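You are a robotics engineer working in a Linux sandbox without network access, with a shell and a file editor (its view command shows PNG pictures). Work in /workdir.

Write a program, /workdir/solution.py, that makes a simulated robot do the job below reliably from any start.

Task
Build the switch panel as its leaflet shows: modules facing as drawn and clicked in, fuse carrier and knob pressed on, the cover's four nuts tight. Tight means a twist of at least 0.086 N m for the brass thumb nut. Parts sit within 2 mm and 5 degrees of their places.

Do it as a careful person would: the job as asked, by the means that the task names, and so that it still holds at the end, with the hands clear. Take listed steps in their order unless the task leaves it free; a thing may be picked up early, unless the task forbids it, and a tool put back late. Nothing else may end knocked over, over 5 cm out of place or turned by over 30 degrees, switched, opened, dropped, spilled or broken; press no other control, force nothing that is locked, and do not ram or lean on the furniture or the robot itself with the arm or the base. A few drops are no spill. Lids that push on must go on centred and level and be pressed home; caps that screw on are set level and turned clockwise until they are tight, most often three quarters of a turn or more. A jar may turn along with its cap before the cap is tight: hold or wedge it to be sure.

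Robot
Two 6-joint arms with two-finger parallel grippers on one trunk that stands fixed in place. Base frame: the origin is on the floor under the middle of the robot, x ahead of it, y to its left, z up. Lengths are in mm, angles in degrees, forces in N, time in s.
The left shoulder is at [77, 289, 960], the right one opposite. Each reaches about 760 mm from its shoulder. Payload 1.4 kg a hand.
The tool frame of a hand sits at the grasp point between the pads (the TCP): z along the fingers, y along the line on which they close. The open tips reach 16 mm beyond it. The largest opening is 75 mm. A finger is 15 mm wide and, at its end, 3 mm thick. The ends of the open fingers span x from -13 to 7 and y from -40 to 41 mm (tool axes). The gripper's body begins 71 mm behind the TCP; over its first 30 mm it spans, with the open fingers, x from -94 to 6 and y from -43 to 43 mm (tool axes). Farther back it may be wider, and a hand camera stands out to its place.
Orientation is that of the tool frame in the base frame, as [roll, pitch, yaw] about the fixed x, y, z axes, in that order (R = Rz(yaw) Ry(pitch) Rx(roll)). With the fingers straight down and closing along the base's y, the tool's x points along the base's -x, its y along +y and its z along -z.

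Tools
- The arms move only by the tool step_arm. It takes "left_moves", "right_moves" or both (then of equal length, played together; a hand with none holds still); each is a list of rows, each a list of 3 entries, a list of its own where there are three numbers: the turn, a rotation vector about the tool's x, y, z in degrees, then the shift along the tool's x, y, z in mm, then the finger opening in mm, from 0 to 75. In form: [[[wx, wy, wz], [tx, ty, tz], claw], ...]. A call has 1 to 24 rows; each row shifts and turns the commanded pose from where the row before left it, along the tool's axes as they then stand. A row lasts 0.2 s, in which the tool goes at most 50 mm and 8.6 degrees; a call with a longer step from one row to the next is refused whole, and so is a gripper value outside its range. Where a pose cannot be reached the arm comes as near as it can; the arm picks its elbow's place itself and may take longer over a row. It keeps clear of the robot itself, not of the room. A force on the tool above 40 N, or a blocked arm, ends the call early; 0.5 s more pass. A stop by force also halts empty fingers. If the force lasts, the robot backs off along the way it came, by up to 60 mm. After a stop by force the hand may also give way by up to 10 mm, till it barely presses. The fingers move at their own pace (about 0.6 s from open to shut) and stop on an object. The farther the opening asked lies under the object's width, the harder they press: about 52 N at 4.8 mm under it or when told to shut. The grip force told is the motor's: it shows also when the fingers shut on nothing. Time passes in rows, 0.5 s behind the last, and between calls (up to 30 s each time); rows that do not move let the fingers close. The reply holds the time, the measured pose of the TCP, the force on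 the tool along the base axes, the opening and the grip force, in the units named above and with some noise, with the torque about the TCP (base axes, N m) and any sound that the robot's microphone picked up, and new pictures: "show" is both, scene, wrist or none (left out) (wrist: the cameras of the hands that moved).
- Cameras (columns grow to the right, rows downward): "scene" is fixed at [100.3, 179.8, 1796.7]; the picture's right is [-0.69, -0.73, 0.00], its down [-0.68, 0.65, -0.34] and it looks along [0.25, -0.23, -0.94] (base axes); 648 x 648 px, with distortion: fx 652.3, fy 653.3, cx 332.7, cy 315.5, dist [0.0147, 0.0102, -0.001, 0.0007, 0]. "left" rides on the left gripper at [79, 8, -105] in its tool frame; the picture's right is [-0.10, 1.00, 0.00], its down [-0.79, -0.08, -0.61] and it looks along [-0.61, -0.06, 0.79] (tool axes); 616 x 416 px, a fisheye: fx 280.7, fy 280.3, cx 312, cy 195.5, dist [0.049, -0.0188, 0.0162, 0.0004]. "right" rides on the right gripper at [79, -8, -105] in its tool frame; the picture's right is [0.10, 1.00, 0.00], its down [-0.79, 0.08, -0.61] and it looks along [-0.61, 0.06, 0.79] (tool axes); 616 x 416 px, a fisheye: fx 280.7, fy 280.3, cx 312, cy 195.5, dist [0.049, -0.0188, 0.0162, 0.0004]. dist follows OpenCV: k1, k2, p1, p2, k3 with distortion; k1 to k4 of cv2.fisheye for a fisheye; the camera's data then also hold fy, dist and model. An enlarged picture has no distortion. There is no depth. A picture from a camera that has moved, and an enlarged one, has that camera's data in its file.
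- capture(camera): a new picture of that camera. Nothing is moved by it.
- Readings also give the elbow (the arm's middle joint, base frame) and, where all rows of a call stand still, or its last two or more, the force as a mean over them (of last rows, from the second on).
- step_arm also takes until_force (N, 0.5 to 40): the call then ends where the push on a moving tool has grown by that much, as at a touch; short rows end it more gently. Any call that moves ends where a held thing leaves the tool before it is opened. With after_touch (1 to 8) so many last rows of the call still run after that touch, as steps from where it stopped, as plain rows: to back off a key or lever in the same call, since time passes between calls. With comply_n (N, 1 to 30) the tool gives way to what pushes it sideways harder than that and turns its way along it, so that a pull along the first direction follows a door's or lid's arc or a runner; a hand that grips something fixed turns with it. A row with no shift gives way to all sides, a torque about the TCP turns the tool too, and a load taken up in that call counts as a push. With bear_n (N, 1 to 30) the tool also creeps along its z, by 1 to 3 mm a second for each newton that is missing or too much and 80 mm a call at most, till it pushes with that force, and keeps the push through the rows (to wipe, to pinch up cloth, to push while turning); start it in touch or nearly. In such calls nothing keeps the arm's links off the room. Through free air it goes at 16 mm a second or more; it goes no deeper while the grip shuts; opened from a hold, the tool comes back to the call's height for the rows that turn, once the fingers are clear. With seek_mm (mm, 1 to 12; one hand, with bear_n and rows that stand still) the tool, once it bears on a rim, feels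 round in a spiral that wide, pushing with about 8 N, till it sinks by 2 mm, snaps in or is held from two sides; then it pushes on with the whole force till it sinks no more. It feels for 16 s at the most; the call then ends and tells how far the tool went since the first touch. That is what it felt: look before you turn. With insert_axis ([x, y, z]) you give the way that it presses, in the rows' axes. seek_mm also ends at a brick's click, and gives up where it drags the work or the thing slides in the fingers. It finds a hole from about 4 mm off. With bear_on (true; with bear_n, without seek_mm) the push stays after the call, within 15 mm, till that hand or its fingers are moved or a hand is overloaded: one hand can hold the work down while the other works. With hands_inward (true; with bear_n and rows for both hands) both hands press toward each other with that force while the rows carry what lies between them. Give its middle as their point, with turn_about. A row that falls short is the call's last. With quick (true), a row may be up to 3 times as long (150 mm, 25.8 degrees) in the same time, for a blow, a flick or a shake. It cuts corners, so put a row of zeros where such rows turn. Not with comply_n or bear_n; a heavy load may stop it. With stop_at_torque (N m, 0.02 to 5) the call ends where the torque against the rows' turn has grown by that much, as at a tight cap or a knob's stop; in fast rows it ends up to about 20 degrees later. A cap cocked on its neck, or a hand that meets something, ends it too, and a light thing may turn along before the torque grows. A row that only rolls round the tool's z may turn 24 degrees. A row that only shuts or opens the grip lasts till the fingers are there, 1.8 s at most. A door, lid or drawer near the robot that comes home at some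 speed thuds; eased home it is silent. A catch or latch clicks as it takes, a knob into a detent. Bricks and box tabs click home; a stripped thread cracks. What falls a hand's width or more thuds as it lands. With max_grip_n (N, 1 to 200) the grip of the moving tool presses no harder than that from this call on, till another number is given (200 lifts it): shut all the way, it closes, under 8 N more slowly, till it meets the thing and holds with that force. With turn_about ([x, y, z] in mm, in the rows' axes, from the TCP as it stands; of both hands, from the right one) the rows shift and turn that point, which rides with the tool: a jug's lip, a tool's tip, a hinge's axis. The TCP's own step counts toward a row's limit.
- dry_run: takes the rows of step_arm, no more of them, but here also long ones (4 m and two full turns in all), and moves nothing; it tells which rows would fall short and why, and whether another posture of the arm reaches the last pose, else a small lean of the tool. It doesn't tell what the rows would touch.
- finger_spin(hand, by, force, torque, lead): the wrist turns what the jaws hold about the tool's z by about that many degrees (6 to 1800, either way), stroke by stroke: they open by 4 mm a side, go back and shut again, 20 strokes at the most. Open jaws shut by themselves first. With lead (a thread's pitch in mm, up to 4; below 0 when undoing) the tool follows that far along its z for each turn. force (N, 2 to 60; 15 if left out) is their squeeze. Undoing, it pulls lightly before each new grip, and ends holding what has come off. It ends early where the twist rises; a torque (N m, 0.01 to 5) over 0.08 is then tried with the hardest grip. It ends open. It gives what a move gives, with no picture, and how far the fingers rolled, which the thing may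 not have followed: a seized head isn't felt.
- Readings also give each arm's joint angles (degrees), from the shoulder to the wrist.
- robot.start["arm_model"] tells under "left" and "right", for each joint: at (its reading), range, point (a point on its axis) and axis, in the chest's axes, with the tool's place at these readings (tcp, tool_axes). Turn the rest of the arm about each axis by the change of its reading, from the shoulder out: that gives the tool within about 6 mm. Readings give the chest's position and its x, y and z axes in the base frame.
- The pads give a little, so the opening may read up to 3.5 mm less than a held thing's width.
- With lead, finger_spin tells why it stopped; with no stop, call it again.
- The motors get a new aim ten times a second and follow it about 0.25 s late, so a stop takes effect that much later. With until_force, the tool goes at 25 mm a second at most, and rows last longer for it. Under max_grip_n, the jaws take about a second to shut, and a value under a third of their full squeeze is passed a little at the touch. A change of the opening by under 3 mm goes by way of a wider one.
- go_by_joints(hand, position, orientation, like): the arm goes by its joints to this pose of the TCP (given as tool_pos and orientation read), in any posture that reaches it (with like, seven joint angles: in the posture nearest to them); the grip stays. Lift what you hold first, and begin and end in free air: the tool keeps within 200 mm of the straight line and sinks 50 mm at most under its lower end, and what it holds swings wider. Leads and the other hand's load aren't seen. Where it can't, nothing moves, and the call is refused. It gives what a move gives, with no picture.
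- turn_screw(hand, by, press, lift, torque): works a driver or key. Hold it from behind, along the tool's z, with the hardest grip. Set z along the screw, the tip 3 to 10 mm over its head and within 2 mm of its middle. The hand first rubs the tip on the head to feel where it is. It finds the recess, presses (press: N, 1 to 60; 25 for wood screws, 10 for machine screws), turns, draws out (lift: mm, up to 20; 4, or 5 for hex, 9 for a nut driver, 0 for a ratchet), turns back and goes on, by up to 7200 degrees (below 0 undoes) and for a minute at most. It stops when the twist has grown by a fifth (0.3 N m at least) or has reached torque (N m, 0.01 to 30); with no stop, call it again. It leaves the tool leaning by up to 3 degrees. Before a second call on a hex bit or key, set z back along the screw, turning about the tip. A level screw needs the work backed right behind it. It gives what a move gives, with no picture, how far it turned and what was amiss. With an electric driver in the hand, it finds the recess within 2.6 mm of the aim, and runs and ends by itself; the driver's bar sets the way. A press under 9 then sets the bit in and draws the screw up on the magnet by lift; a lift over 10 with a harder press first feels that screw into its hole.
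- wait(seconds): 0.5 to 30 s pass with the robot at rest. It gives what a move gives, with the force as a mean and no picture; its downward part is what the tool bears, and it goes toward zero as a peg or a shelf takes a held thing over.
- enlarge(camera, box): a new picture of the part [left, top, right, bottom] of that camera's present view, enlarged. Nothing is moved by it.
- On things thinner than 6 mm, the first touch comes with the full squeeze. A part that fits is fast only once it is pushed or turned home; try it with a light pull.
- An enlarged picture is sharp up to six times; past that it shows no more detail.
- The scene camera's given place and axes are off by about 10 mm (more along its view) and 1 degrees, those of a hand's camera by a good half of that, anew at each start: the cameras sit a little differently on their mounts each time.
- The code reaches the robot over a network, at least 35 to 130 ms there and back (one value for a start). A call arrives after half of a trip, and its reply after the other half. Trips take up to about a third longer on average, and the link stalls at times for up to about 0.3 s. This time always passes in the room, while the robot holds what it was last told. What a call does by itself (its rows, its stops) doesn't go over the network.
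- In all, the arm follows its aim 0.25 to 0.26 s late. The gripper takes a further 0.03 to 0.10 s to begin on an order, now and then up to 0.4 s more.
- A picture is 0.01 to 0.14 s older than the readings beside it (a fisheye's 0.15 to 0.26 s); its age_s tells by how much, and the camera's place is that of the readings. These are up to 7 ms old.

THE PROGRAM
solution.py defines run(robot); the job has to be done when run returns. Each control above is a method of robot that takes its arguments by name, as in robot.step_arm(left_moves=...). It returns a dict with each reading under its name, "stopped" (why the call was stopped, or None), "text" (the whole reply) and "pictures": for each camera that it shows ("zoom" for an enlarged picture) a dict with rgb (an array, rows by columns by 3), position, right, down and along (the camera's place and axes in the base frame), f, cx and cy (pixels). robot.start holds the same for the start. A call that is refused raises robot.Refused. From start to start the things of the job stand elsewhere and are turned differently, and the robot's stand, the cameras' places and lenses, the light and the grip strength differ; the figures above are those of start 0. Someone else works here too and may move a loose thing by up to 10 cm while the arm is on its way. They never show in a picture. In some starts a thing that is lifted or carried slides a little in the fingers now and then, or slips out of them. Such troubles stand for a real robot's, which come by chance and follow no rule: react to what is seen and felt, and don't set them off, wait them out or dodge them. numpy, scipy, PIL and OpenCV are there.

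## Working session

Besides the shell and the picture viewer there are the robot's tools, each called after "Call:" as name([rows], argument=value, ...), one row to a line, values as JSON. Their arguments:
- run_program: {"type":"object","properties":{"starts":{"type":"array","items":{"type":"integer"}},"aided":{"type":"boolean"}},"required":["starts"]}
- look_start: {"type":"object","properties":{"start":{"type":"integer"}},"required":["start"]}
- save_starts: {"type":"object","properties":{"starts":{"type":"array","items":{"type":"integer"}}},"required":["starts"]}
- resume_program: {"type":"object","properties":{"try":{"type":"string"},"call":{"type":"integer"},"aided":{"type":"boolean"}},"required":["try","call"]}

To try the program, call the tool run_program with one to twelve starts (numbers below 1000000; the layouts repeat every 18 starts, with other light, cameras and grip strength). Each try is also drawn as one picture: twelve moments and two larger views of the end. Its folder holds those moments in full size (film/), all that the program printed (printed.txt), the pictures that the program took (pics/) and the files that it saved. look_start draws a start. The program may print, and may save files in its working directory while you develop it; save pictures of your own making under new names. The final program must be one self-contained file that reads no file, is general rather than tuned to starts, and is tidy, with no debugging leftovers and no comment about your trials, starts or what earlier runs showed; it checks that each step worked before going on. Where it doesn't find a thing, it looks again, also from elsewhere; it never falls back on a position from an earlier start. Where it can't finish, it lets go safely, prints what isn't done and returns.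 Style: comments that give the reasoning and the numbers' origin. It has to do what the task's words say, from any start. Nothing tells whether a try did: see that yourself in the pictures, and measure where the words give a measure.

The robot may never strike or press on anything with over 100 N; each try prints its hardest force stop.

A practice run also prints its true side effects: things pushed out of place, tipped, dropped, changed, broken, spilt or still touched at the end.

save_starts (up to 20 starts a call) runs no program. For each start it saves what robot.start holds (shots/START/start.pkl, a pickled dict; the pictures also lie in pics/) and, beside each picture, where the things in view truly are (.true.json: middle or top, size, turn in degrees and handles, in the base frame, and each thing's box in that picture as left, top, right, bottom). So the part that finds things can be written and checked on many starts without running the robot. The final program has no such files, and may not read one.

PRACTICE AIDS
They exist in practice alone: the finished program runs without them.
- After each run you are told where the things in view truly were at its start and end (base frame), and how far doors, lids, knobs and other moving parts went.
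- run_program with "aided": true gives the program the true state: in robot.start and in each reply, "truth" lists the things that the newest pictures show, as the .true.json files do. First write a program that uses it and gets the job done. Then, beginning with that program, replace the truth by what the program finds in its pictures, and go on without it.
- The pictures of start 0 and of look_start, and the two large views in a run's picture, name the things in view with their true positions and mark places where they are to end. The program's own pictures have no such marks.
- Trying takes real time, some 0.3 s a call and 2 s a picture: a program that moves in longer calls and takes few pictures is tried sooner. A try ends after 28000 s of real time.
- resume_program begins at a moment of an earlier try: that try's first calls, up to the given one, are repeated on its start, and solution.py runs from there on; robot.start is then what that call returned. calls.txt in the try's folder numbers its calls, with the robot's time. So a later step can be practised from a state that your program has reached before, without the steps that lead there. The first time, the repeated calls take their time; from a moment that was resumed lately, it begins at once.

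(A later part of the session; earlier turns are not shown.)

```bash
cd /workdir/dev; cat src/f_find.py
```

```text
# ----------------------------------------------------------------------------------------------
# Finding things whose place is not known
# ----------------------------------------------------------------------------------------------

def ramp(value, low, high):
    return np.clip((value - low) / (high - low), 0, 1)


def colours(rgb, grey):
    """How much each pixel looks like each kind of surface (0 to 1).

    Against the gripper's grey, log(red / blue) is about -0.37 on the table, under -0.9 on the fuse
    carrier, 0 on white, grey and black, over 0.5 on brown, red and yellow, 0.8 on wood and 1.3 on brass.
    """
    red, green, blue = np.moveaxis(np.log((rgb + 4.0) / grey), -1, 0)
    warm, reddish = red - blue, red - green
    table = ramp(warm, -0.12, -0.24) * ramp(warm, -0.85, -0.65) * ramp(blue - green, 0.0, 0.06)
    yellow = ramp(green - blue, 0.2, 0.4) * ramp(reddish - 0.6 * warm, 0.0, -0.1) * ramp(warm, 0.2, 0.4)
    brown = ramp(reddish, 0.12, 0.25) * (1 - yellow)
    return {"table": table, "solid": 1 - table, "neutral": ramp(np.abs(warm), 0.25, 0.13), "blue": ramp(warm, -0.65, -0.85),
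            "brass": yellow * ramp(warm, 0.88, 1.1), "brown": brown, "not brown": 1 - brown, "warm": ramp(warm, 0.2, 0.4)}


class Plan:
    """A view redrawn as from straight above, true for things at height z."""

    LOW, HIGH = np.array([130.0, -650]), np.array([870.0, 650])  # all that the arms can reach

    def __init__(self, view, z, step, without=()):
        self.step = step
        x, y = np.meshgrid(*(np.arange(a, b, step) for a, b in zip(self.LOW, self.HIGH)), indexing="ij")
        X = apply(inv(view.camera), np.stack([x, y, np.full_like(x, z)], -1))
        uv = view.picture.project(X)
        covered = cv2.dilate(taken(view, without), np.ones((7, 7)))
        covered = cv2.remap(covered, uv.astype(np.float32), None, cv2.INTER_NEAREST)
        self.known = ((X[..., 2] > 50) & view.picture.inside(uv) & (covered == 0)).astype(np.float32)
        self.maps = {name: (value * self.known).astype(np.float32)
                     for name, value in colours(view.picture.sample(uv), view.hand.grey).items()}

    def place(self, index):
        return self.LOW + self.step * np.asarray(index)

    def mean(self, name, kernel, doubt=0.15):
        """A map's mean under a kernel, over the pixels in view; a share doubt counts as unlike."""
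        kernel = kernel / kernel.sum()
        seen, total = (cv2.filter2D(self.known * m, -1, kernel, borderType=cv2.BORDER_CONSTANT) for m in (1, self.maps[name]))
        return np.maximum(total, 0) / (doubt + (1 - doubt) * np.maximum(seen, 0))


def taken(view, things):
    """A mask of where the hand and these things show in the picture."""
    return silhouette(view, [(view.body.corners, view.hand.T)] + [(thing.model.corners, thing.T) for thing in things])


def silhouette(view, placed):
    """A mask of where these pairs of solids (their corners) and pose show in the picture."""
    mask = np.zeros(view.picture.rgb.shape[:2], np.uint8)
    for solids, T in placed:
        for corners in solids:
            X = apply(inv(view.camera) @ T, corners)
            if len(X) <= 8:  # the fisheye bends long edges
                X = (X[:, None, None] + np.linspace(0, 0.5, 4)[:, None] * (X - X[:, None])[:, :, None]).reshape(-1, 3)
            uv = view.picture.project(X[X[:, 2] > 5])
            if len(uv) > 2:
                cv2.fillConvexPoly(mask, cv2.convexHull(np.clip(uv, -4000, 4000).astype(np.int32)), 1)
    return mask


# The large things as seen from above: the height of their top and its colours, outermost first.
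DRAWINGS = {
    "base": (DECK, [("neutral", rectangle(270, 165))] + [("warm", rectangle(178, 38, 0, y)) for y in (-ROW, ROW)]),
    "filled base": (DECK, [("neutral", rectangle(270, 165))] + [("solid", rectangle(178, 38, 0, y)) for y in (-ROW, ROW)]),
    "cover": (COVER_REST + COVER_THICKNESS, [("solid", rectangle(277, 173)), ("brown", rectangle(277, 173))]
              + [("table", rectangle(181, 47, 0, y)) for y in (-ROW, ROW)]),
    "fallen cover": (DECK / 2, [("brown", rectangle(277, 173))] + [("not brown", rectangle(181, 47, 0, y)) for y in (-ROW, ROW)]),
    "panel": (DECK + COVER_THICKNESS, [("brown", rectangle(277, 173))] + [("neutral", rectangle(181, 47, 0, y)) for y in (-ROW, ROW)]),
}


def locate_large(view, kind):
    """The score and the likeliest pose (to half a turn) of the top of the base or the cover, by its colours."""
    height, drawing = DRAWINGS[kind]
    plan, best = Plan(view, TABLE + height, 5.0), (0.0, None)
    names = list(dict.fromkeys(name for name, _ in drawing))
    for yaw in range(0, 180, 4):
        canvas = np.zeros((71, 71), np.uint8)
        for name, outline in drawing:
            corners = (outline @ turn("z", yaw)[:2, :2].T / plan.step + 35)[:, ::-1]
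            cv2.fillConvexPoly(canvas, np.round(corners * 16).astype(np.int32), names.index(name) + 1, shift=4)
        score = np.prod([plan.mean(name, (canvas == k + 1).astype(np.float32), 0.3)
                         for k, name in enumerate(names) if (canvas == k + 1).any()], axis=0)
        if score.max() > best[0]:
            index = np.unravel_index(score.argmax(), score.shape)
            best = score.max(), flat(*plan.place(index), TABLE + height, yaw)
    return best


def find_large(view, thing):
    """Find the base or the cover by its colours, then by its edges; tells whether that worked."""
    score, top = locate_large(view, "fallen cover" if thing.lost else thing.looks)
    if score < 0.2:
        return False
    rough = flat(*top[:2, 3], TABLE + COVER_REST * (thing.kind == "cover"), yaw_of(top))
    if thing.known:  # it is the arm that is in doubt
        fit = view.fit(thing, rough @ flat(0, 0, 0, 180 * round((yaw_of(thing.T) - yaw_of(rough)) / 180)))
        return fit.share > 0.7 and view.scene.absorb(view.hand, thing, fit)
    starts, spread = [rough @ flat(0, 0, 0, flip) for flip in range(0, SYMMETRY[thing.kind], 180)], (30, 0.2, 0.1, 6)
    if thing.lost:  # the cover may have fallen flat, or aslant on something
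        ray, spread = top[:3, 3] - view.camera[:3, 3], (30, 15, 6, 6)
        starts = [shift(*ray / ray[2] * higher) @ top for higher in (-24, -10, 8, 28)]
        starts += [top @ pose(turn(axis, way * tilt)) for axis, tilt in (("x", 16), ("y", 11)) for way in (-1, 1)]
    fits, last = [], thing.local
    for start in starts:
        view.scene.put(thing, start, None, spread)
        fits.append((view.fit(thing, start), start))
    fit, thing.local = max(fits, key=lambda entry: entry[0].share)
    log("large", thing.kind, round(score, 2), [(round(f.share, 2), f.count) for f, _ in fits])  #DEV
    plain = fit.share > 0.7 and fit.count > 120 and (thing.kind == "cover" or right_way_round(view, fit.T) > 0.03)
    if not (plain and view.scene.absorb(view.hand, thing, fit)):
        thing.known, thing.local = False, last
    return thing.known


def right_way_round(view, T):
    """How much better the base fits at pose T than after half a turn; the ribs between its slots make 0.05 to 0.1."""
    model = view.scene.base.model
    as_is, turned = (fit_edges(model, T @ flat(0, 0, 0, yaw), view.picture, (3, 3, 3, 1, 1, 1), view.screens(view.scene.base), (2, 1, 0.6))
                     for yaw in (0, 180))
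    return as_is.share - turned.share


def blobs(view, room):
    """The middles of the patches on the table that are of a part's size and no known thing."""
    plan = Plan(view, TABLE + 15, 2.0, view.scene.known)
    # A part that shows against a wall would merge with it, so only what shows against the table counts.
    eye, cells = view.camera[:3, 3], plan.place(np.moveaxis(np.indices(plan.known.shape), 0, -1))
    behind = eye[:2] + (cells - eye[:2]) * (eye[2] - TABLE) / (eye[2] - TABLE - 15)
    plan.known *= room.on_table(*np.moveaxis(behind - room.corner, -1, 0), 6)
    solid = cv2.morphologyEx((plan.maps["solid"] * plan.known > 0.5).astype(np.uint8), cv2.MORPH_CLOSE, np.ones((3, 3)))
    depth = cv2.GaussianBlur(cv2.distanceTransform(solid, cv2.DIST_L2, 5), (0, 0), 1.0) * plan.step
    ring = np.zeros((41, 41), np.float32)
    cv2.circle(ring, (20, 20), 18, 1, 4)
    peaks = (depth == cv2.dilate(depth, np.ones((13, 13)))) & (depth > 5) & (depth < 34) & (plan.mean("table", ring, 0.05) > 0.25)
    found = []
    for index in sorted(np.argwhere(peaks), key=lambda index: -depth[tuple(index)]):
        point = np.r_[plan.place(index), TABLE + 15]
        if room.holds(point) and all(np.linalg.norm(point - other) > 22 for other in found):
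            found.append(point)
    return found


@dataclasses.dataclass
class Guess:
    """What a patch in a picture may be: a part of some kind at the pose T in the room."""
    score: float
    kind: str
    fit: Fit
    T: np.ndarray

    @property
    def fallen(self):
        return tilt_of(self.T) > 12

    def rivals(self, other):
        """Whether the difference matters. How a part lies matters little, for it is looked at anew once righted."""
        if self.kind != other.kind or self.fallen != other.fallen:
            return self.kind != other.kind or tilt_of(inv(self.T) @ other.T) > 30
        return not self.fallen and abs(wrap(yaw_of(self.T) - yaw_of(other.T), SYMMETRY[self.kind] or 1)) > 30


def attitudes(kind, upset):
    """The ways in which a part may rest: upright and, after an upset, leaning, on a side or on its top."""
    spins = (0, 90) if SYMMETRY[kind] and WIDTH.get(kind) != WIDE else (0,)
    others = [turn("y", tilt) @ turn("z", spin) for tilt in (45, 85, 150) for spin in spins] + [turn("y", 180)]
    return [np.eye(3)] + others * upset


class Inspection:
    """A close picture of a point 15 mm over the table or some top, with guesses at the part that lies there."""

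    def __init__(self, view, point, kinds):
        self.point, self.picture, self.camera, self.screens = point, view.picture, view.camera, view.screens(near=point)
        self.maps, self.light = colours(self.picture.smooth, view.hand.grey), self.picture.smooth.mean(2)
        self.maps["dark"] = ramp(self.light / view.hand.grey.mean(), 2.4, 1.6) * (1 - self.maps["warm"])
        self.clear = 1 - taken(view, view.scene.known)
        # The table's own colour at this place; dark or blue parts are told from it by brightness and hue.
        table = self.maps["table"]
        self.usual = np.median(self.picture.smooth[table >= min(0.9, table.max())], axis=0) + 4
        ratio = (self.picture.smooth + 4) / self.usual
        self.bare = table * ramp(ratio.mean(2), 0.5, 0.75) * ramp(ratio[..., 2] / ratio[..., 0], 1.3, 1.15)
        guesses = [guess for kind in kinds for R in attitudes(kind, kind in view.scene.upset) for guess in self.try_out(kind, R)]
        self.guesses = sorted(guesses, key=lambda guess: -guess.score)

    def try_out(self, kind, R):
        """The best places and turns for a kind of part that rests with the axes R."""
        stands, ray = tilt_of(R) == 0, self.point - self.camera[:3, 3]
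        model = part_model(kind, not stands)
        rest = shift(z=self.point[2] - 15 - TABLE) @ resting(model, R)
        x, y, _ = self.point + ray * (apply(rest, UP * model.height / 2)[2] - self.point[2]) / ray[2]
        # The outline is sought first; the marks then tell which of its equal turns is right.
        period = 90 if WIDTH.get(kind) == WIDE else min(180, SYMMETRY[kind])
        sectors = np.arange(0, 360, 10).reshape(4, -1) if tilt_of(R) % 180 else [range(0, max(period, 1), 10)]
        starts = [T for yaws in sectors for _, T in scan(model, [inv(self.camera) @ flat(x, y, 0, yaw) @ rest for yaw in yaws],
                                                         self.picture, self.camera[:2, :3], 22, self.screens, 1)]
        if not stands:
            return [self.rate(kind, model, T, (6, 6, 6, 12, 12, 12)) for T in starts]
        return [self.rate(kind, model, T, (6, 6, 6, 2, 2, 8)) for start in starts for yaw in range(0, SYMMETRY[kind] or 1, period or 1)
                for _, T in scan(model, [start @ flat(0, 0, 0, yaw)], self.picture, self.camera[:2, :3], 10, self.screens, 1)]

    def check(self, guess):
        """Hold a guess from another picture against this one."""
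        model, T = part_model(guess.kind, guess.fallen), inv(self.camera) @ guess.T
        for _, T in scan(model, [T], self.picture, np.linalg.svd(T[None, :3, 3])[2][1:], 14, self.screens, 1):
            break
        return self.rate(guess.kind, model, T, (5, 5, 5, 6, 6, 6))

    def rate(self, kind, model, T, spread):
        """Fit a part from the pose T on, and judge it by its edges and colours."""
        fit = fit_edges(model, T, self.picture, spread, self.screens, (3.5, 2, 1.2, 0.8, 0.6))
        T = self.camera @ fit.T
        inner = silhouette(self, [(model.corners, T)])
        # The marks of a fallen part are seen edge on, if at all. A part leans only where something props it.
        score = fit.share * fit.details ** (0.5 if tilt_of(T) < 12 else 0.2) * (0.85 if 15 < tilt_of(T) < 65 else 1)

        def share(values, mask=inner):
            return (values * mask).sum() / (mask.sum() + 1)

        if kind in HUES:
            score *= ramp(share(self.maps[HUES[kind]]), 0.04, 0.2)
        else:  # a flange on a dark body, and no brass or brown in either
            flange, body, marks = (silhouette(self, [(solids, T)]) > 0 for solids in (model.corners[:1], model.corners[1:2], model.corners[2:]))
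            flange, body = (flange & ~marks, body & ~flange) if inv(fit.T)[2, 3] > BODY else (flange & ~body, body)
            score *= ramp(share(self.maps["warm"], flange | body), 0.35, 0.1)
            if kind not in GREY and min(flange.sum(), body.sum()) > 0.12 * inner.sum():
                score *= ramp(np.percentile(self.light[flange], 30) / (np.percentile(self.light[body], 70) + 1), 1.0, 1.7)
        if self.point[2] == TABLE + 15:  # it covers the table, which shows round it; a white module that stands looks white
            rim = int(2.5 * self.picture.f[0] / np.linalg.norm(fit.T[:3, 3])) | 1
            outer = (cv2.dilate(inner, np.ones((3 * rim, 3 * rim))) - cv2.dilate(inner, np.ones((rim, rim)))) * self.clear
            score *= share((1 - self.bare) * self.clear) * ramp(share(self.maps["table"], outer), 0.2, 0.6)
            white = share(self.light > 1.5 * self.usual.mean())
            if tilt_of(T) < 30 and kind in WIDTH and kind != "fuse base":
                score *= ramp(white, 0.35, 0.15) if kind == "usb" else ramp(white, 0.05, 0.2)
        return Guess(score, kind, fit, T)


def look_alike(view, thing):
    """The kind and the turn that a close picture bears out, if these are not what a module is taken for."""
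    T, screens, width = view.scene.expect(view.hand, thing)[0], view.screens(thing), WIDTH[thing.kind]
    marks = {(kind, yaw): fit_edges(part_model(kind), T @ flat(0, 0, 0, yaw), view.picture, np.ones(6), screens, (1.5, 0.9, 0.6)).details
             for kind in WIDTH if WIDTH[kind] == width for yaw in range(0, SYMMETRY[kind], 90 if width == WIDE else 180)}
    best = max(marks, key=marks.get)
    # Of the right marks nearly all are found, of wrong ones up to two thirds.
    return best if marks[best] > max(0.8, marks[thing.kind, 0] + 0.25) else None


def agreed(inspections):
    """The guesses that hold in all these pictures, each put where its lines of sight meet; the best first."""
    guesses, eyes = [], np.array([one.camera[:3, 3] for one in inspections])
    for source, guess in [(source, guess) for source in inspections for guess in source.guesses[:5]]:
        checks = [guess if one is source else one.check(guess) for one in inspections]
        scores, middle = np.array([check.score for check in checks]) + 1e-6, UP * part_model(guess.kind).height / 2
        spots = np.array([apply(check.T, middle) for check in checks])
        # A picture tells a place some seven times better across its line of sight than along it.
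        weights = np.array([np.eye(3) - 0.98 * np.outer(ray, ray) for ray in unit(spots - eyes)])
        place = np.linalg.solve(weights.sum(0), np.einsum("kij,kj->i", weights, spots))
        miss = np.sqrt(np.einsum("ki,kij,kj->k", spots - place, weights, spots - place)).max()
        turned = Rotation.from_matrix([check.T[:3, :3] for check in checks])
        R = turned.mean(scores)
        apart = np.degrees((R.inv() * turned).magnitude()).max()
        score = np.exp(np.log(scores).mean()) * ramp(miss, 7, 3) * ramp(apart, 18, 6)
        guesses.append(Guess(score, guess.kind, checks[-1].fit, pose(R.as_matrix(), place - R.apply(middle))))
    return sorted(guesses, key=lambda guess: -guess.score)
```

```bash
cd /workdir/dev; cat src/g_plan.py src/g_take.py
```

```text
# ----------------------------------------------------------------------------------------------
# Planning: where a hand may go
# ----------------------------------------------------------------------------------------------

def box(low, high, T=np.eye(4)):
    """A box as the pose of its middle and its half sizes."""
    low, high = np.array(low, float), np.array(high, float)
    return T @ shift(*(low + high) / 2), (high - low) / 2


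def boxes_of(thing, T=None):
    return [box(corners.min(0), corners.max(0), thing.T if T is None else T) for corners in thing.model.corners]


def corners_of(thing, T=None):
    return apply(thing.T if T is None else T, np.concatenate(thing.model.corners))


class Room:
    """The furniture, measured from the table's front left corner, which is read off the pictures."""

    DEPTH = 445.0  # a wall stands behind the table and another at its left end
    PLINTH = (290.0, -680.0, -225.0)  # front, right and left end of the block that the leaflet leans on

    def __init__(self):
        self.table = self.seen = 0.0  # where any view has shown the table, and anything at all
        self.bare = 0.0  # where the latest view has shown the table
        self.corner = np.array([200.0, 420.0])  # until it is seen: as near as can be
        self.right_end = -530.0  # the parts are sought up to here; other people's things stand beyond

    def learn(self, view):
        plan = Plan(view, TABLE, 5.0, view.scene.known)
        self.table, self.seen = np.maximum(self.table, plan.maps["table"]), np.maximum(self.seen, plan.known)
        self.bare = np.where(plan.known > 0, plan.maps["table"], self.bare)
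        x, y = np.meshgrid(np.arange(-40, self.DEPTH + 40, plan.step), np.arange(-1000, 40, plan.step), indexing="ij")
        drawing = np.where(self.on_table(x, y), 1, -1).astype(np.float32)
        score = cv2.filter2D(2 * self.table - self.seen, -1, drawing, anchor=(200, 8), borderType=cv2.BORDER_CONSTANT)
        self.corner = plan.place(np.unravel_index(score.argmax(), score.shape))

    def bare_round(self, points):
        """How far from each point the table is bare."""
        distance = 5.0 * cv2.distanceTransform(cv2.medianBlur((self.bare > 0.6).astype(np.uint8), 3), cv2.DIST_L2, 5)
        return distance[tuple(np.round((points[..., :2] - Plan.LOW) / 5).astype(int).T)]

    def on_table(self, x, y, margin=0.0):
        front, right, left = self.PLINTH
        return ((x >= margin) & (x < self.DEPTH - margin) & (y < -margin)
                & ~((x >= front - margin) & (y >= right - margin) & (y < left + margin)))

    def holds(self, point, margin=0.0):
        return self.on_table(*(point[:2] - self.corner), margin) and point[1] > self.right_end

    def boxes(self):
        far, corner, (front, right, left) = 2000, shift(*self.corner, TABLE), self.PLINTH
        board = corner @ pose(turn("y", 17), (front + 3, 0, 40))
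        return [box((-far, -far, -far), (far, far, 0), corner),
                box((self.DEPTH - 3, -far, 0), (far, far, far), corner),
                box((self.DEPTH - 52, -far, 215), (far, far, far), corner),  # the window's frame
                box((-far, 5, 0), (far, far, far), corner),
                box((front, right + 2, 0), (far, left, 40), corner),
                box((0, right + 6, 0), (12, left, 330), board),  # the leaflet
                box((0, right + 60, 0), (far, left, 330), board)]  # and what props it


@functools.cache
def hand_balls(opening):
    """Balls (x, y, z, radius) in the tool's axes that outline the hand; the larger include a margin."""
    heights, backs, thicknesses = np.array(FINGER_SLICES)[::-1].T
    balls = [(x, side * (opening / 2 + y * np.interp(z, heights, thicknesses)), z, 0.5 + (FINGER_TIP - z) / 25)
             for z in (FINGER_TIP, 10, 3, -5, -15, -28, -43, -58)
             for x in np.linspace(np.interp(z, heights, backs), FINGER_FRONT, 3) for y in (0, 1) for side in (-1, 1)]
    balls += [(x, y, z, 5) for x in np.linspace(-94, 6, 5) for y in (-43, -15, 15, 43) for z in (-71, -101)]  # the body
    return np.array(balls + [(85, -8, -113, 18), (85, 8, -113, 18), (45, 0, -118, 14), (-44, 0, -125, 50)])  # camera, its stalk, motor


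class Planner:
    def __init__(self, scene, room):
        self.scene, self.room = scene, room
        self.mishaps = []  # tool poses at which an arm was held back

    def obstacles(self, hand, but=None, parked=True):
        things = [thing for thing in self.scene.known if thing is not but and thing.parent is not hand]
        boxes = self.room.boxes() + [one for thing in things for one in boxes_of(thing)]
        # Other people's things stand beyond the last of the parts on the right.
        boxes.append(box((0, -2000, 0), (2000, min([-500] + [thing.T[1, 3] for thing in things]) - 60, TABLE + 110)))
        # The robot keeps some 20 mm from the plate that its arms stand on, and from their feet.
        boxes += [box((-200, -520, 790), (182, 520, 888))] + [box((-50, y - 70, 800), (140, y + 70, 1030)) for y in (-300, 300)]
        for other in self.scene.hands:
            if other is not hand:
                balls = self.balls(other, backward(other.sign, parking(other)) if parked else other.q, 75)
                boxes.append(box((balls[:, :3] - balls[:, 3:]).min(0), (balls[:, :3] + balls[:, 3:]).max(0)))
        return boxes

    def balls(self, hand, q, opening, load=None):
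        """The balls of hand and wrist, and the corners of a load (tool axes), at these readings."""
        _, pitch, _, tool = hand.rough_links(q)
        on_tool = hand_balls(round(opening))
        if load is not None:
            on_tool = np.r_[on_tool, np.c_[load, np.ones(len(load))]]
        sets = []
        # The motor of the wrist's swing stands out ahead of the hand.
        for T, balls in ((tool, on_tool), (pitch, np.array([(0, 0, 0, 52), (-15, 0, -WRIST, 48), (48, 0, -WRIST, 40)]))):
            middles = balls[:, :3] @ np.swapaxes(T[..., :3, :3], -1, -2) + T[..., None, :3, 3]
            sets.append(np.concatenate([middles, np.broadcast_to(balls[:, 3:], middles.shape[:-1] + (1,))], -1))
        return np.concatenate(sets, -2)

    def gaps(self, hand, q, opening, boxes, load=None):
        """The least distance between the hand and the boxes (up to 40 mm) for each row of readings."""
        balls = self.balls(hand, q, opening, load)
        rows, gaps = balls.reshape(-1, 4), np.full(balls[..., 0].size, 40.0)
        bottoms = rows[:, 2] - rows[:, 3]
        for T, half in boxes:
            near = np.flatnonzero(bottoms < T[2, 3] + np.abs(T[2, :3]) @ half + 40)
            x, y, z = np.abs(T[:3, :3].T @ (rows[near, :3] - T[:3, 3]).T) - half[:, None]
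            gaps[near] = np.minimum(gaps[near], np.maximum(np.maximum(x, y), z) - rows[near, 3])
        return gaps.reshape(balls.shape[:-1]).min(-1)

    def costs(self, hand, stages, opening, boxes):
        """How awkward each row of tool poses is, over all its stages; infinite where it can't be done."""
        q = hand.rough_reading(np.array(stages))
        # Near full stretch a millimetre takes degrees of the elbow, so that keeps a larger reserve.
        left = np.minimum(spare(q) - 4, np.nan_to_num(q[..., 2] - 28, nan=-1)).min(0)
        cost = np.full(left.shape, np.inf)
        if (left > 0).any():
            gap = self.gaps(hand, q[:, left > 0], opening, boxes).min(0)
            # As a last resort the margins in the balls and boxes are used up.
            tight = 1.5 * ramp(gap, 8, 0) ** 2 + np.where(gap > 0, 0, np.where(gap > -4, 8 - 2 * gap, np.inf))
            cost[left > 0] = tight + 2 * ramp(left[left > 0], 22, 0) ** 2
        for T in self.mishaps:
            apart = np.asarray(stages[0]) - T
            cost += 6 * np.exp(-(apart[..., :3, :3] ** 2).sum((-1, -2)) / 0.1 - (apart[..., :3, 3] ** 2).sum(-1) / 100 ** 2)
        return cost

    def blind(self, hand, tools, point):
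        """For each tool pose, whether the base would stand between the camera and a point."""
        base, eyes = self.scene.base, (np.asarray(tools) @ hand.mount)[..., :3, 3]
        behind = [hidden(eyes.reshape(-1, 3), point, moved_solid(base.T, planes)) for planes in base.model.solids]
        return np.any(behind, 0).reshape(eyes.shape[:-1]) & base.known

    def route(self, hand, goal, opening):
        """Joint readings that lead to goal clear of everything, drawn up and back as far as need be."""
        held = self.scene.held(hand)
        load = None if held is None else np.r_[corners_of(held, held.local), apply(held.local, thinned(held.model.edges["point"], 90))]
        boxes, ends = self.obstacles(hand, parked=False), np.array([hand.q, goal])
        at_ends = self.gaps(hand, ends, opening, boxes, load)

        tools, home = hand.rough_links(ends)[-1], backward(hand.sign, parking(hand))

        def risk(places):
            """A load is kept low and well inside the table's edge, so that it comes to no harm if it falls."""
            outside = min(self.room.corner[0] + 90, tools[:, 0, 3].min() - 5) - places[:, 0].min()
            return 0 if held is None else 6 * ramp(outside, 0, 60) + 6 * ramp(places[:, 2].max() - tools[:, 2, 3].max(), 30, 130)

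        def slack(stops):
            path = np.r_[ends[:1], stops, ends[1:]]
            if spare(stops).min() < 0:
                return -np.inf
            q = np.concatenate([np.linspace(a, b, 2 + int(np.abs(a - b).max() / 3)) for a, b in zip(path, path[1:])])
            # Fast moves stray by some 15 mm; less is asked only near an end that has less itself.
            asked = np.minimum(18, (at_ends - 2 + np.abs(q[:, None] - ends).max(2)).min(1))
            lack = np.minimum(self.gaps(hand, q, opening, boxes, load) - asked, 0)
            return -np.linalg.norm(lack, 4) - risk(hand.rough_links(q)[-1][:, :3, 3])

        def inward(T, distance):
            return shift(*distance * unit([60, -300 * hand.sign] - T[:2, 3])) @ T

        best, higher = (-np.inf, np.array([home])), tools[:, 2, 3] - tools[:, 2, 3].min()
        ways = [(np.maximum(rise - higher, 0), back) for rise in (0, 20, 40, 60, 85) for back in (0, 60)]
        ways += [((rise, rise), back) for rise, back in ((25, 0), (25, 30), (60, 15), (60, 70), (110, 40), (110, 120))]
        # Rather than go higher, the middle of the way is drawn back toward the shoulder.
        for share, (rises, back), bow in itertools.product((0, 1 / 3, 1), ways, (0, 50)):
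            first, last = (hand.rough_reading(inward(shift(z=rise) @ T, back)) for rise, T in zip(rises, tools))
            middle = hand.rough_reading(inward(hand.rough_links((first + last) / 2)[-1], bow))
            stops = np.array([first, (1 - share) * middle + share * home, last])
            best = max(best, (slack(stops), stops), key=lambda entry: entry[0])
            if best[0] == 0:
                return np.r_[stops, ends[1:]]
        # A large load in a tight place: the best of those ways is bent at random till it is free.
        chance = np.random.default_rng(0)
        for _ in range(700):
            stops = best[1] + chance.normal(0, 4, best[1].shape) * (chance.random(best[1].shape) < 0.3)
            best = max(best, (slack(stops), stops), key=lambda entry: entry[0])
            if best[0] > -1.5:
                break
        if best[0] < -18:
            raise Trouble(f"the {hand.side} arm finds no free way")
        log("route", round(best[0], 1))  #DEV
        return np.r_[best[1], ends[1:]]

    def viewpoint(self, hand, point, turned=0.0, unlike=()):
        """A tool pose from which the camera looks down at a point, which shows above the fingers.

        It is turned that far from the way to the shoulder, and apart from the camera poses in unlike.
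        """
        azimuth = np.degrees(np.arctan2(point[1] + 300 * hand.sign, point[0] - 60))
        poses, liking = [], []
        for slant, swing, farther in itertools.product(range(5, 65, 10), range(-90, 91, 15), (0, -50, 50, 110)):
            R = turn("z", azimuth + swing) @ turn("y", 15 - slant) @ DOWN
            back = turn("z", azimuth + swing) @ turn("y", -slant) @ UP
            poses.append(pose(R, point + (270 + farther) * back - R @ hand.mount[:3, 3]))
            alike = sum(ramp(np.degrees(np.linalg.norm(back - unit(T[:3, 3] - point))), 38, 10) for T in unlike)
            liking.append(((slant - 15) / 25) ** 2 + ((swing - turned) / 45) ** 2 + abs(farther) / 60 + 8 * alike)
        grown = [(T, half + 20) for T, half in self.obstacles(hand)]
        cost = self.costs(hand, [poses], 75, grown) + liking + 8 * self.blind(hand, poses, point - 15 * UP)
        return poses[cost.argmin()] if np.isfinite(cost.min()) else None


def parking(hand):
    return pose(DOWN, (250, -300 * hand.sign, 965))
# ----------------------------------------------------------------------------------------------
# Planning: how to take a thing so that it can be put where it belongs
# ----------------------------------------------------------------------------------------------

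# For each kind: the height down to which the fingers reach, and its size there in x and y.
GRIPS = {**{kind: (BODY + 3.5, width, LENGTH) for kind, width in WIDTH.items()},
         "carrier": (13.0, 16.0, 32.0), "knob": (5.0, 23.8, 23.8), "nut": (4.0, 19.0, 19.0), "cover": (0.8, 0.0, COVER_BAR)}
LEANS = np.arange(-30, 56, 5)  # beyond these the gripper's body or the camera would come down to the table
LOOSE = 7.0  # the fingers open this much to let go


def tip_pose(R, x, y, z):
    """The tool's pose with the fingertips' lowest corner at height z and their middle over (x, y)."""
    lowest = min((R @ [edge, 0, FINGER_TIP])[2] for edge in (FINGER_SLICES[0][1], FINGER_FRONT))
    return pose(R, np.r_[([x, y, 0] - R @ [0.3, 0, 13.0])[:2], z - lowest])


def standoff(T):
    """Where the tool waits before it comes down to the pose T."""
    return shift(z=25) @ T @ shift(z=-45)


@functools.cache
def grasps(kind):
    """Tool poses in a thing's axes (heading by lean); for each heading the thing's size between the
    pads and across them."""
    low, *sizes = GRIPS[kind]
    # The camera has to see the ends of the cover's windows; a nut needs room to roll along the pads.
    inset = {"cover": 25, "nut": 2}.get(kind, 0)
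    headings = np.arange(0, 360, 180 if kind == "cover" else 90 if SYMMETRY[kind] else 15)
    poses = [[flat(0, 0, 0, heading) @ tip_pose(turn("y", -lean) @ DOWN, -inset, 0, low) for lean in LEANS]
             for heading in headings]
    return (np.array(poses), *np.array([sizes[::-1] if heading % 180 == 0 else sizes for heading in headings]).T)


def opening_for(width, slant=0):
    """Wide enough to pass a thing by 8 mm on either side, with the fingers that many degrees off square."""
    return (width + 22 * np.sin(np.radians(slant))) / np.cos(np.radians(slant)) + 16


def oddness(variant):
    return np.abs(variant) @ [1 / 6, 1 / 8, 1 / 8, 1 / 4]


# Next to a wall or at the end of the reach the fingers may come askew, canted sideways (degrees), short
# of the thing's middle, or with the thing nearer to one of them (mm). The plainest come first.
VARIANTS = sorted(itertools.product((0, -8, 8, -15, 15), (0, -10, 10, -18, 18), (0, 8, 15), (0, -7, 7)), key=oddness)


def varied(kind, skew, cant, inset, aside):
    """A variant of all grasps: the tool's poses with the fingers open and shut, and their opening."""
    poses, widths, lengths = grasps(kind)
    frames = turns(2, np.arange(len(poses)) * 360 / len(poses))[:, None] @ shift(-inset, 0, GRIPS[kind][0])
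    shut = frames @ shift(-inset) @ np.linalg.inv(frames) @ poses
    reach = frames @ pose(turn("z", skew) @ turn("x", cant)) @ np.linalg.inv(frames) @ shut @ shift(y=aside)
    reach[..., 2, 3] -= 0.35 * widths[:, None] * np.sin(np.radians(abs(cant)))  # the higher finger has to get a hold
    on_face = inset + widths / 2 * np.tan(np.radians(abs(skew))) + 4.5 <= lengths / 2
    openings = np.minimum(75, opening_for(widths, np.hypot(skew, cant)) + 2 * abs(aside))
    return reach, shut, openings * (on_face | (skew == inset == 0))


def holds(kind):
    """The lines along which a fallen part may be gripped (the y axes of these poses), and its size along each."""
    height, widths = part_model(kind).height, grasps(kind)[1]
    sideways = turns(2, np.arange(len(widths)) * 360 / len(widths)) @ shift(z=min(height, FLANGE) - 7)
    endways = shift(z=height / 2) @ turns(0, np.array([-90, 90]))
    return np.r_[sideways, endways], np.r_[widths, height, height]


ROLLS = np.arange(0, 360, 5)
ROLLED = turns(1, -ROLLS) @ pose(DOWN) @ shift(z=-13)  # the tool at all angles round such a line


def relay(thing):
    """The cost of one move more: at first as much as a lean of 35 degrees, and dearer each time."""
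    return 2.5 * (1 + thing.moves ** 2)


@dataclasses.dataclass
class Move:
    """A hand takes a thing and brings it to the target pose.

    The tool's pose in the thing's axes is reach while the fingers are open, and grasp once they have
    shut and so pushed the thing straight.
    """
    cost: float
    hand: Hand
    thing: Thing
    reach: np.ndarray
    opening: float
    grasp: np.ndarray
    width: float
    target: np.ndarray


class Mover(Planner):
    def grasp_costs(self, hand, thing, poses, openings, lift=30):
        """The cost of coming down onto each of these tool poses; each row has its own opening (0: none)."""
        boxes, cost = self.obstacles(hand, thing), np.full(poses.shape[:2], np.inf)
        for opening in set(openings) - {0}:
            low = poses[openings == opening]
            cost[openings == opening] = self.costs(hand, [low, shift(z=lift) @ low, standoff(low)], opening, boxes)
        return cost

    def pick_costs(self, hand, thing):
        """The cost of each grasp where the thing stands, and the variant that it takes."""
        costs = []
        for variant in VARIANTS if thing.kind in (*WIDTH, "carrier") else VARIANTS[:1]:
            if costs and oddness(variant) > np.min(costs):
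                break
            reach, _, openings = varied(thing.kind, *variant)
            costs.append(self.grasp_costs(hand, thing, thing.T @ reach, openings) + oddness(variant) + (LEANS / 50) ** 2
                         + 2 * self.blind(hand, thing.T @ reach, apply(thing.T, UP * thing.model.height / 2)))
        return np.min(costs, 0), np.array(VARIANTS)[np.argmin(costs, 0)]

    def seat_costs(self, hand, thing, T, depth):
        """The cost of each grasp at the seat; the flatter the camera looks, the worse it judges."""
        poses, widths, _ = grasps(thing.kind)
        cost = self.grasp_costs(hand, thing, shift(z=depth) @ T @ poses, widths + LOOSE, 45 if thing.kind in WIDTH else 33)
        if thing.kind == "nut":
            cost += self.strokes(hand, thing, T)[0]
        return cost + np.where(LEANS > 40, np.inf, (LEANS / (15 if thing.kind == "cover" else 24)) ** 2)

    def strokes(self, hand, nut, T):
        """For each grasp on a nut at pose T: the cost and the angle of the best clockwise stroke from it."""
        poses, widths, _ = grasps(nut.kind)
        single, step = self.costs(hand, [T @ poses], opening_for(widths[0]), self.obstacles(hand, nut)), 360 // len(poses)
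        angles = np.arange(0, 151, step)
        worst = np.maximum.accumulate([np.roll(single, angle // step, 0) for angle in angles])
        cost = worst[2:] + 300 / angles[2:, None, None]
        return cost.min(0), angles[2:][cost.argmin(0)]

    def at_seat(self, thing):
        """The best hand and grasp for a thing that is in its seat, and for a nut the stroke's angle."""
        T, hands = self.scene.base.T @ thing.seat, self.scene.hands
        costs = np.array([self.seat_costs(hand, thing, T, 0 if thing.kind == "nut" else 16) for hand in hands])
        if not np.isfinite(costs.min()):
            raise Trouble(f"no hand can reach the {thing.kind} on the base")
        side, *index = np.unravel_index(costs.argmin(), costs.shape)
        stroke = self.strokes(hands[side], thing, T)[1][tuple(index)] if thing.kind == "nut" else None
        return hands[side], grasps(thing.kind)[0][tuple(index)], stroke

    def handiest(self, T):
        """The hand that can best come down to the tool pose T."""
        return min(self.scene.hands, key=lambda hand: self.costs(hand, [[standoff(T)]], 35, self.obstacles(hand))[0])

    def best_move(self, hand, thing, picks, put, T, turns=None):
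        """The cheapest grasp for picking up and for putting down at T, or at T after one of the turns."""
        (pick, variants), step = picks, 360 // len(put)
        options = [(turned, pick + np.roll(put, -turned // step, 0)) for turned in turns or range(0, 360, SYMMETRY[thing.kind] or step)]
        turned, cost = min(options, key=lambda option: option[1].min())
        index = np.unravel_index(cost.argmin(), cost.shape)
        reach, grasp, openings = varied(thing.kind, *variants[index])
        return Move(cost.min(), hand, thing, reach[index], openings[index[0]], grasp[index],
                    grasps(thing.kind)[1][index[0]], T @ flat(0, 0, 0, turned))

    def free_spots(self, thing, count=12):
        """Places on the table, spread apart and well away from other people's things, with room for a part and the fingers."""
        grid = np.stack(np.meshgrid(np.arange(200, 620, 15), np.arange(-395, 420, 15), [TABLE]), -1).reshape(-1, 3)
        room = np.minimum(70, self.room.bare_round(grid) + 15) * self.room.on_table(*(grid[:, :2] - self.room.corner).T, 40)
        for other in self.scene.known:
            for T, half in boxes_of(other) * (other is not thing):
                room = np.minimum(room, np.linalg.norm(np.maximum(np.abs(apply(inv(T), grid)) - half, 0)[:, :2], axis=1))
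        reach = [np.linalg.norm(grid[:, :2] - [60, -300 * hand.sign], axis=1) for hand in self.scene.hands]
        liking, spots = room - 0.1 * np.max(reach, 0) - 0.5 * np.maximum(np.min(reach, 0) - 470, 0), []
        liking -= 0.5 * np.maximum(self.room.corner[0] + 100 - grid[:, 0], 0)  # parts may roll off the edge
        liking[room < 45] = -np.inf
        while len(spots) < count and np.isfinite(liking.max()):
            spots.append(grid[liking.argmax()])
            liking[np.linalg.norm(grid - spots[-1], axis=1) < 55] = -np.inf
        return spots

    def plan(self, things, T, depth):
        """The next move that brings one of these like things to the pose T, and whether it ends there.

        If no grasp suits both ends, the thing is first set down on the table, turned or nearer to the
        other hand, so that one does.
        """
        hands, kind = self.scene.hands, things[0].kind
        seats = {hand: self.seat_costs(hand, things[0], T, depth) for hand in hands}
        picks = {(hand, thing): self.pick_costs(hand, thing) for hand in hands for thing in things}
        best = min((self.best_move(hand, thing, pick, seats[hand], T) for (hand, thing), pick in picks.items()),
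                   key=lambda move: move.cost)
        cost, direct = best.cost, best
        if kind == "cover" or cost < relay(best.thing) + 1:
            return best, True
        thing = min(things, key=lambda thing: min(picks[hand, thing][0].min() for hand in hands))
        poses, widths, _ = grasps(kind)
        for spot, yaw in itertools.product(self.free_spots(thing), (0, 30, 60) if SYMMETRY[kind] else (0,)):
            there = flat(*spot, yaw)
            costs = {hand: self.grasp_costs(hand, thing, there @ poses, opening_for(widths)) + (LEANS / 50) ** 2 for hand in hands}
            for turned in range(0, 360, 360 // len(widths)):
                onward = min(self.best_move(hand, thing, (np.roll(costs[hand], -turned * len(widths) // 360, 0), 0 * picks[hand, thing][1]),
                                            seats[hand], T).cost for hand in hands)
                for hand in hands:
                    move = self.best_move(hand, thing, picks[hand, thing], costs[hand], there, [turned])
                    # With no way on from there, a place with more room may still be a step forward.
                    total = move.cost + relay(thing) + min(onward, 30 + np.linalg.norm(spot - T[:3, 3]) / 50)
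                    if total < cost:
                        cost, best = total, move
        if not np.isfinite(cost):
            raise Trouble(f"no hand can take the {kind}")
        return best, best is direct

    def plan_righting(self, thing):
        """The next move for a fallen part: it is rolled a quarter turn about the line of closing, so that it
        stands; or else it is laid on a side, where and how that can best be done next."""
        (frames, widths), hands, quarter = holds(thing.kind), self.scene.hands, len(ROLLS) // 4
        places = np.array([[flat(*spot, yaw) for yaw in range(0, 360, 15)] for spot in self.free_spots(thing)])

        @functools.cache
        def ease(hand, height):
            """The cost of a grip that high over the table, by spot, heading and lean."""
            cost, steep = np.full(places.shape[:2] + ROLLS.shape, np.inf), np.abs(wrap(ROLLS)) <= 60
            tools = (places[:, :, None] @ shift(z=height) @ ROLLED[steep]).reshape(-1, steep.sum(), 4, 4)
            costs = self.grasp_costs(hand, thing, tools, np.full(len(tools), opening_for(widths.max())))
            cost[..., steep] = costs.reshape(*places.shape[:2], -1)
            return cost

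        # What it costs to stand up a part that lies at each spot with its top toward each heading.
        onward = np.full(places.shape[:2], relay(thing) + 30)
        for hand, way in itertools.product(hands, (1, -1)):
            lying, standing = ease(hand, round(min(GRIPS[thing.kind][1:]) / 2)), ease(hand, round(frames[0, 2, 3])).min((0, 1))
            cost = relay(thing) + (np.roll(lying, way * quarter, -1) + standing).min(-1)
            onward = np.minimum(onward, np.roll(cost, (way < 0) * places.shape[1] // 2, 1))
        moves = []
        for hand in hands:
            picks = self.grasp_costs(hand, thing, thing.T @ frames[:, None] @ ROLLED, opening_for(widths))
            for (frame, width, pick), quarters in itertools.product(zip(frames, widths, picks), range(4)):
                lies = turns(1, 90 * quarters) @ inv(frame)
                (x, y, z), height = lies[:3, 2], -corners_of(thing, lies)[:, 2].min()
                if z < -0.5 or not np.isfinite(pick.min()):
                    continue
                then = np.roll(onward, -round(np.degrees(np.arctan2(y, x)) / 15), 1) * (z < 0.5)
                slope = (thing.T @ frame)[2, 1]
                cost = pick + (slope / 0.25) ** 2 + np.roll(ease(hand, round(height)), quarters * quarter, -1) + then[..., None]
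                spot, heading, roll = np.unravel_index(cost.argmin(), cost.shape)
                grasp = frame @ ROLLED[roll]
                moves.append(Move(cost.min(), hand, thing, grasp, opening_for(width), grasp, width, places[spot, heading] @ shift(z=height) @ lies))
        if not any(np.isfinite(move.cost) for move in moves):
            raise Trouble(f"no hand can take the fallen {thing.kind}")
        return min(moves, key=lambda move: move.cost)
```

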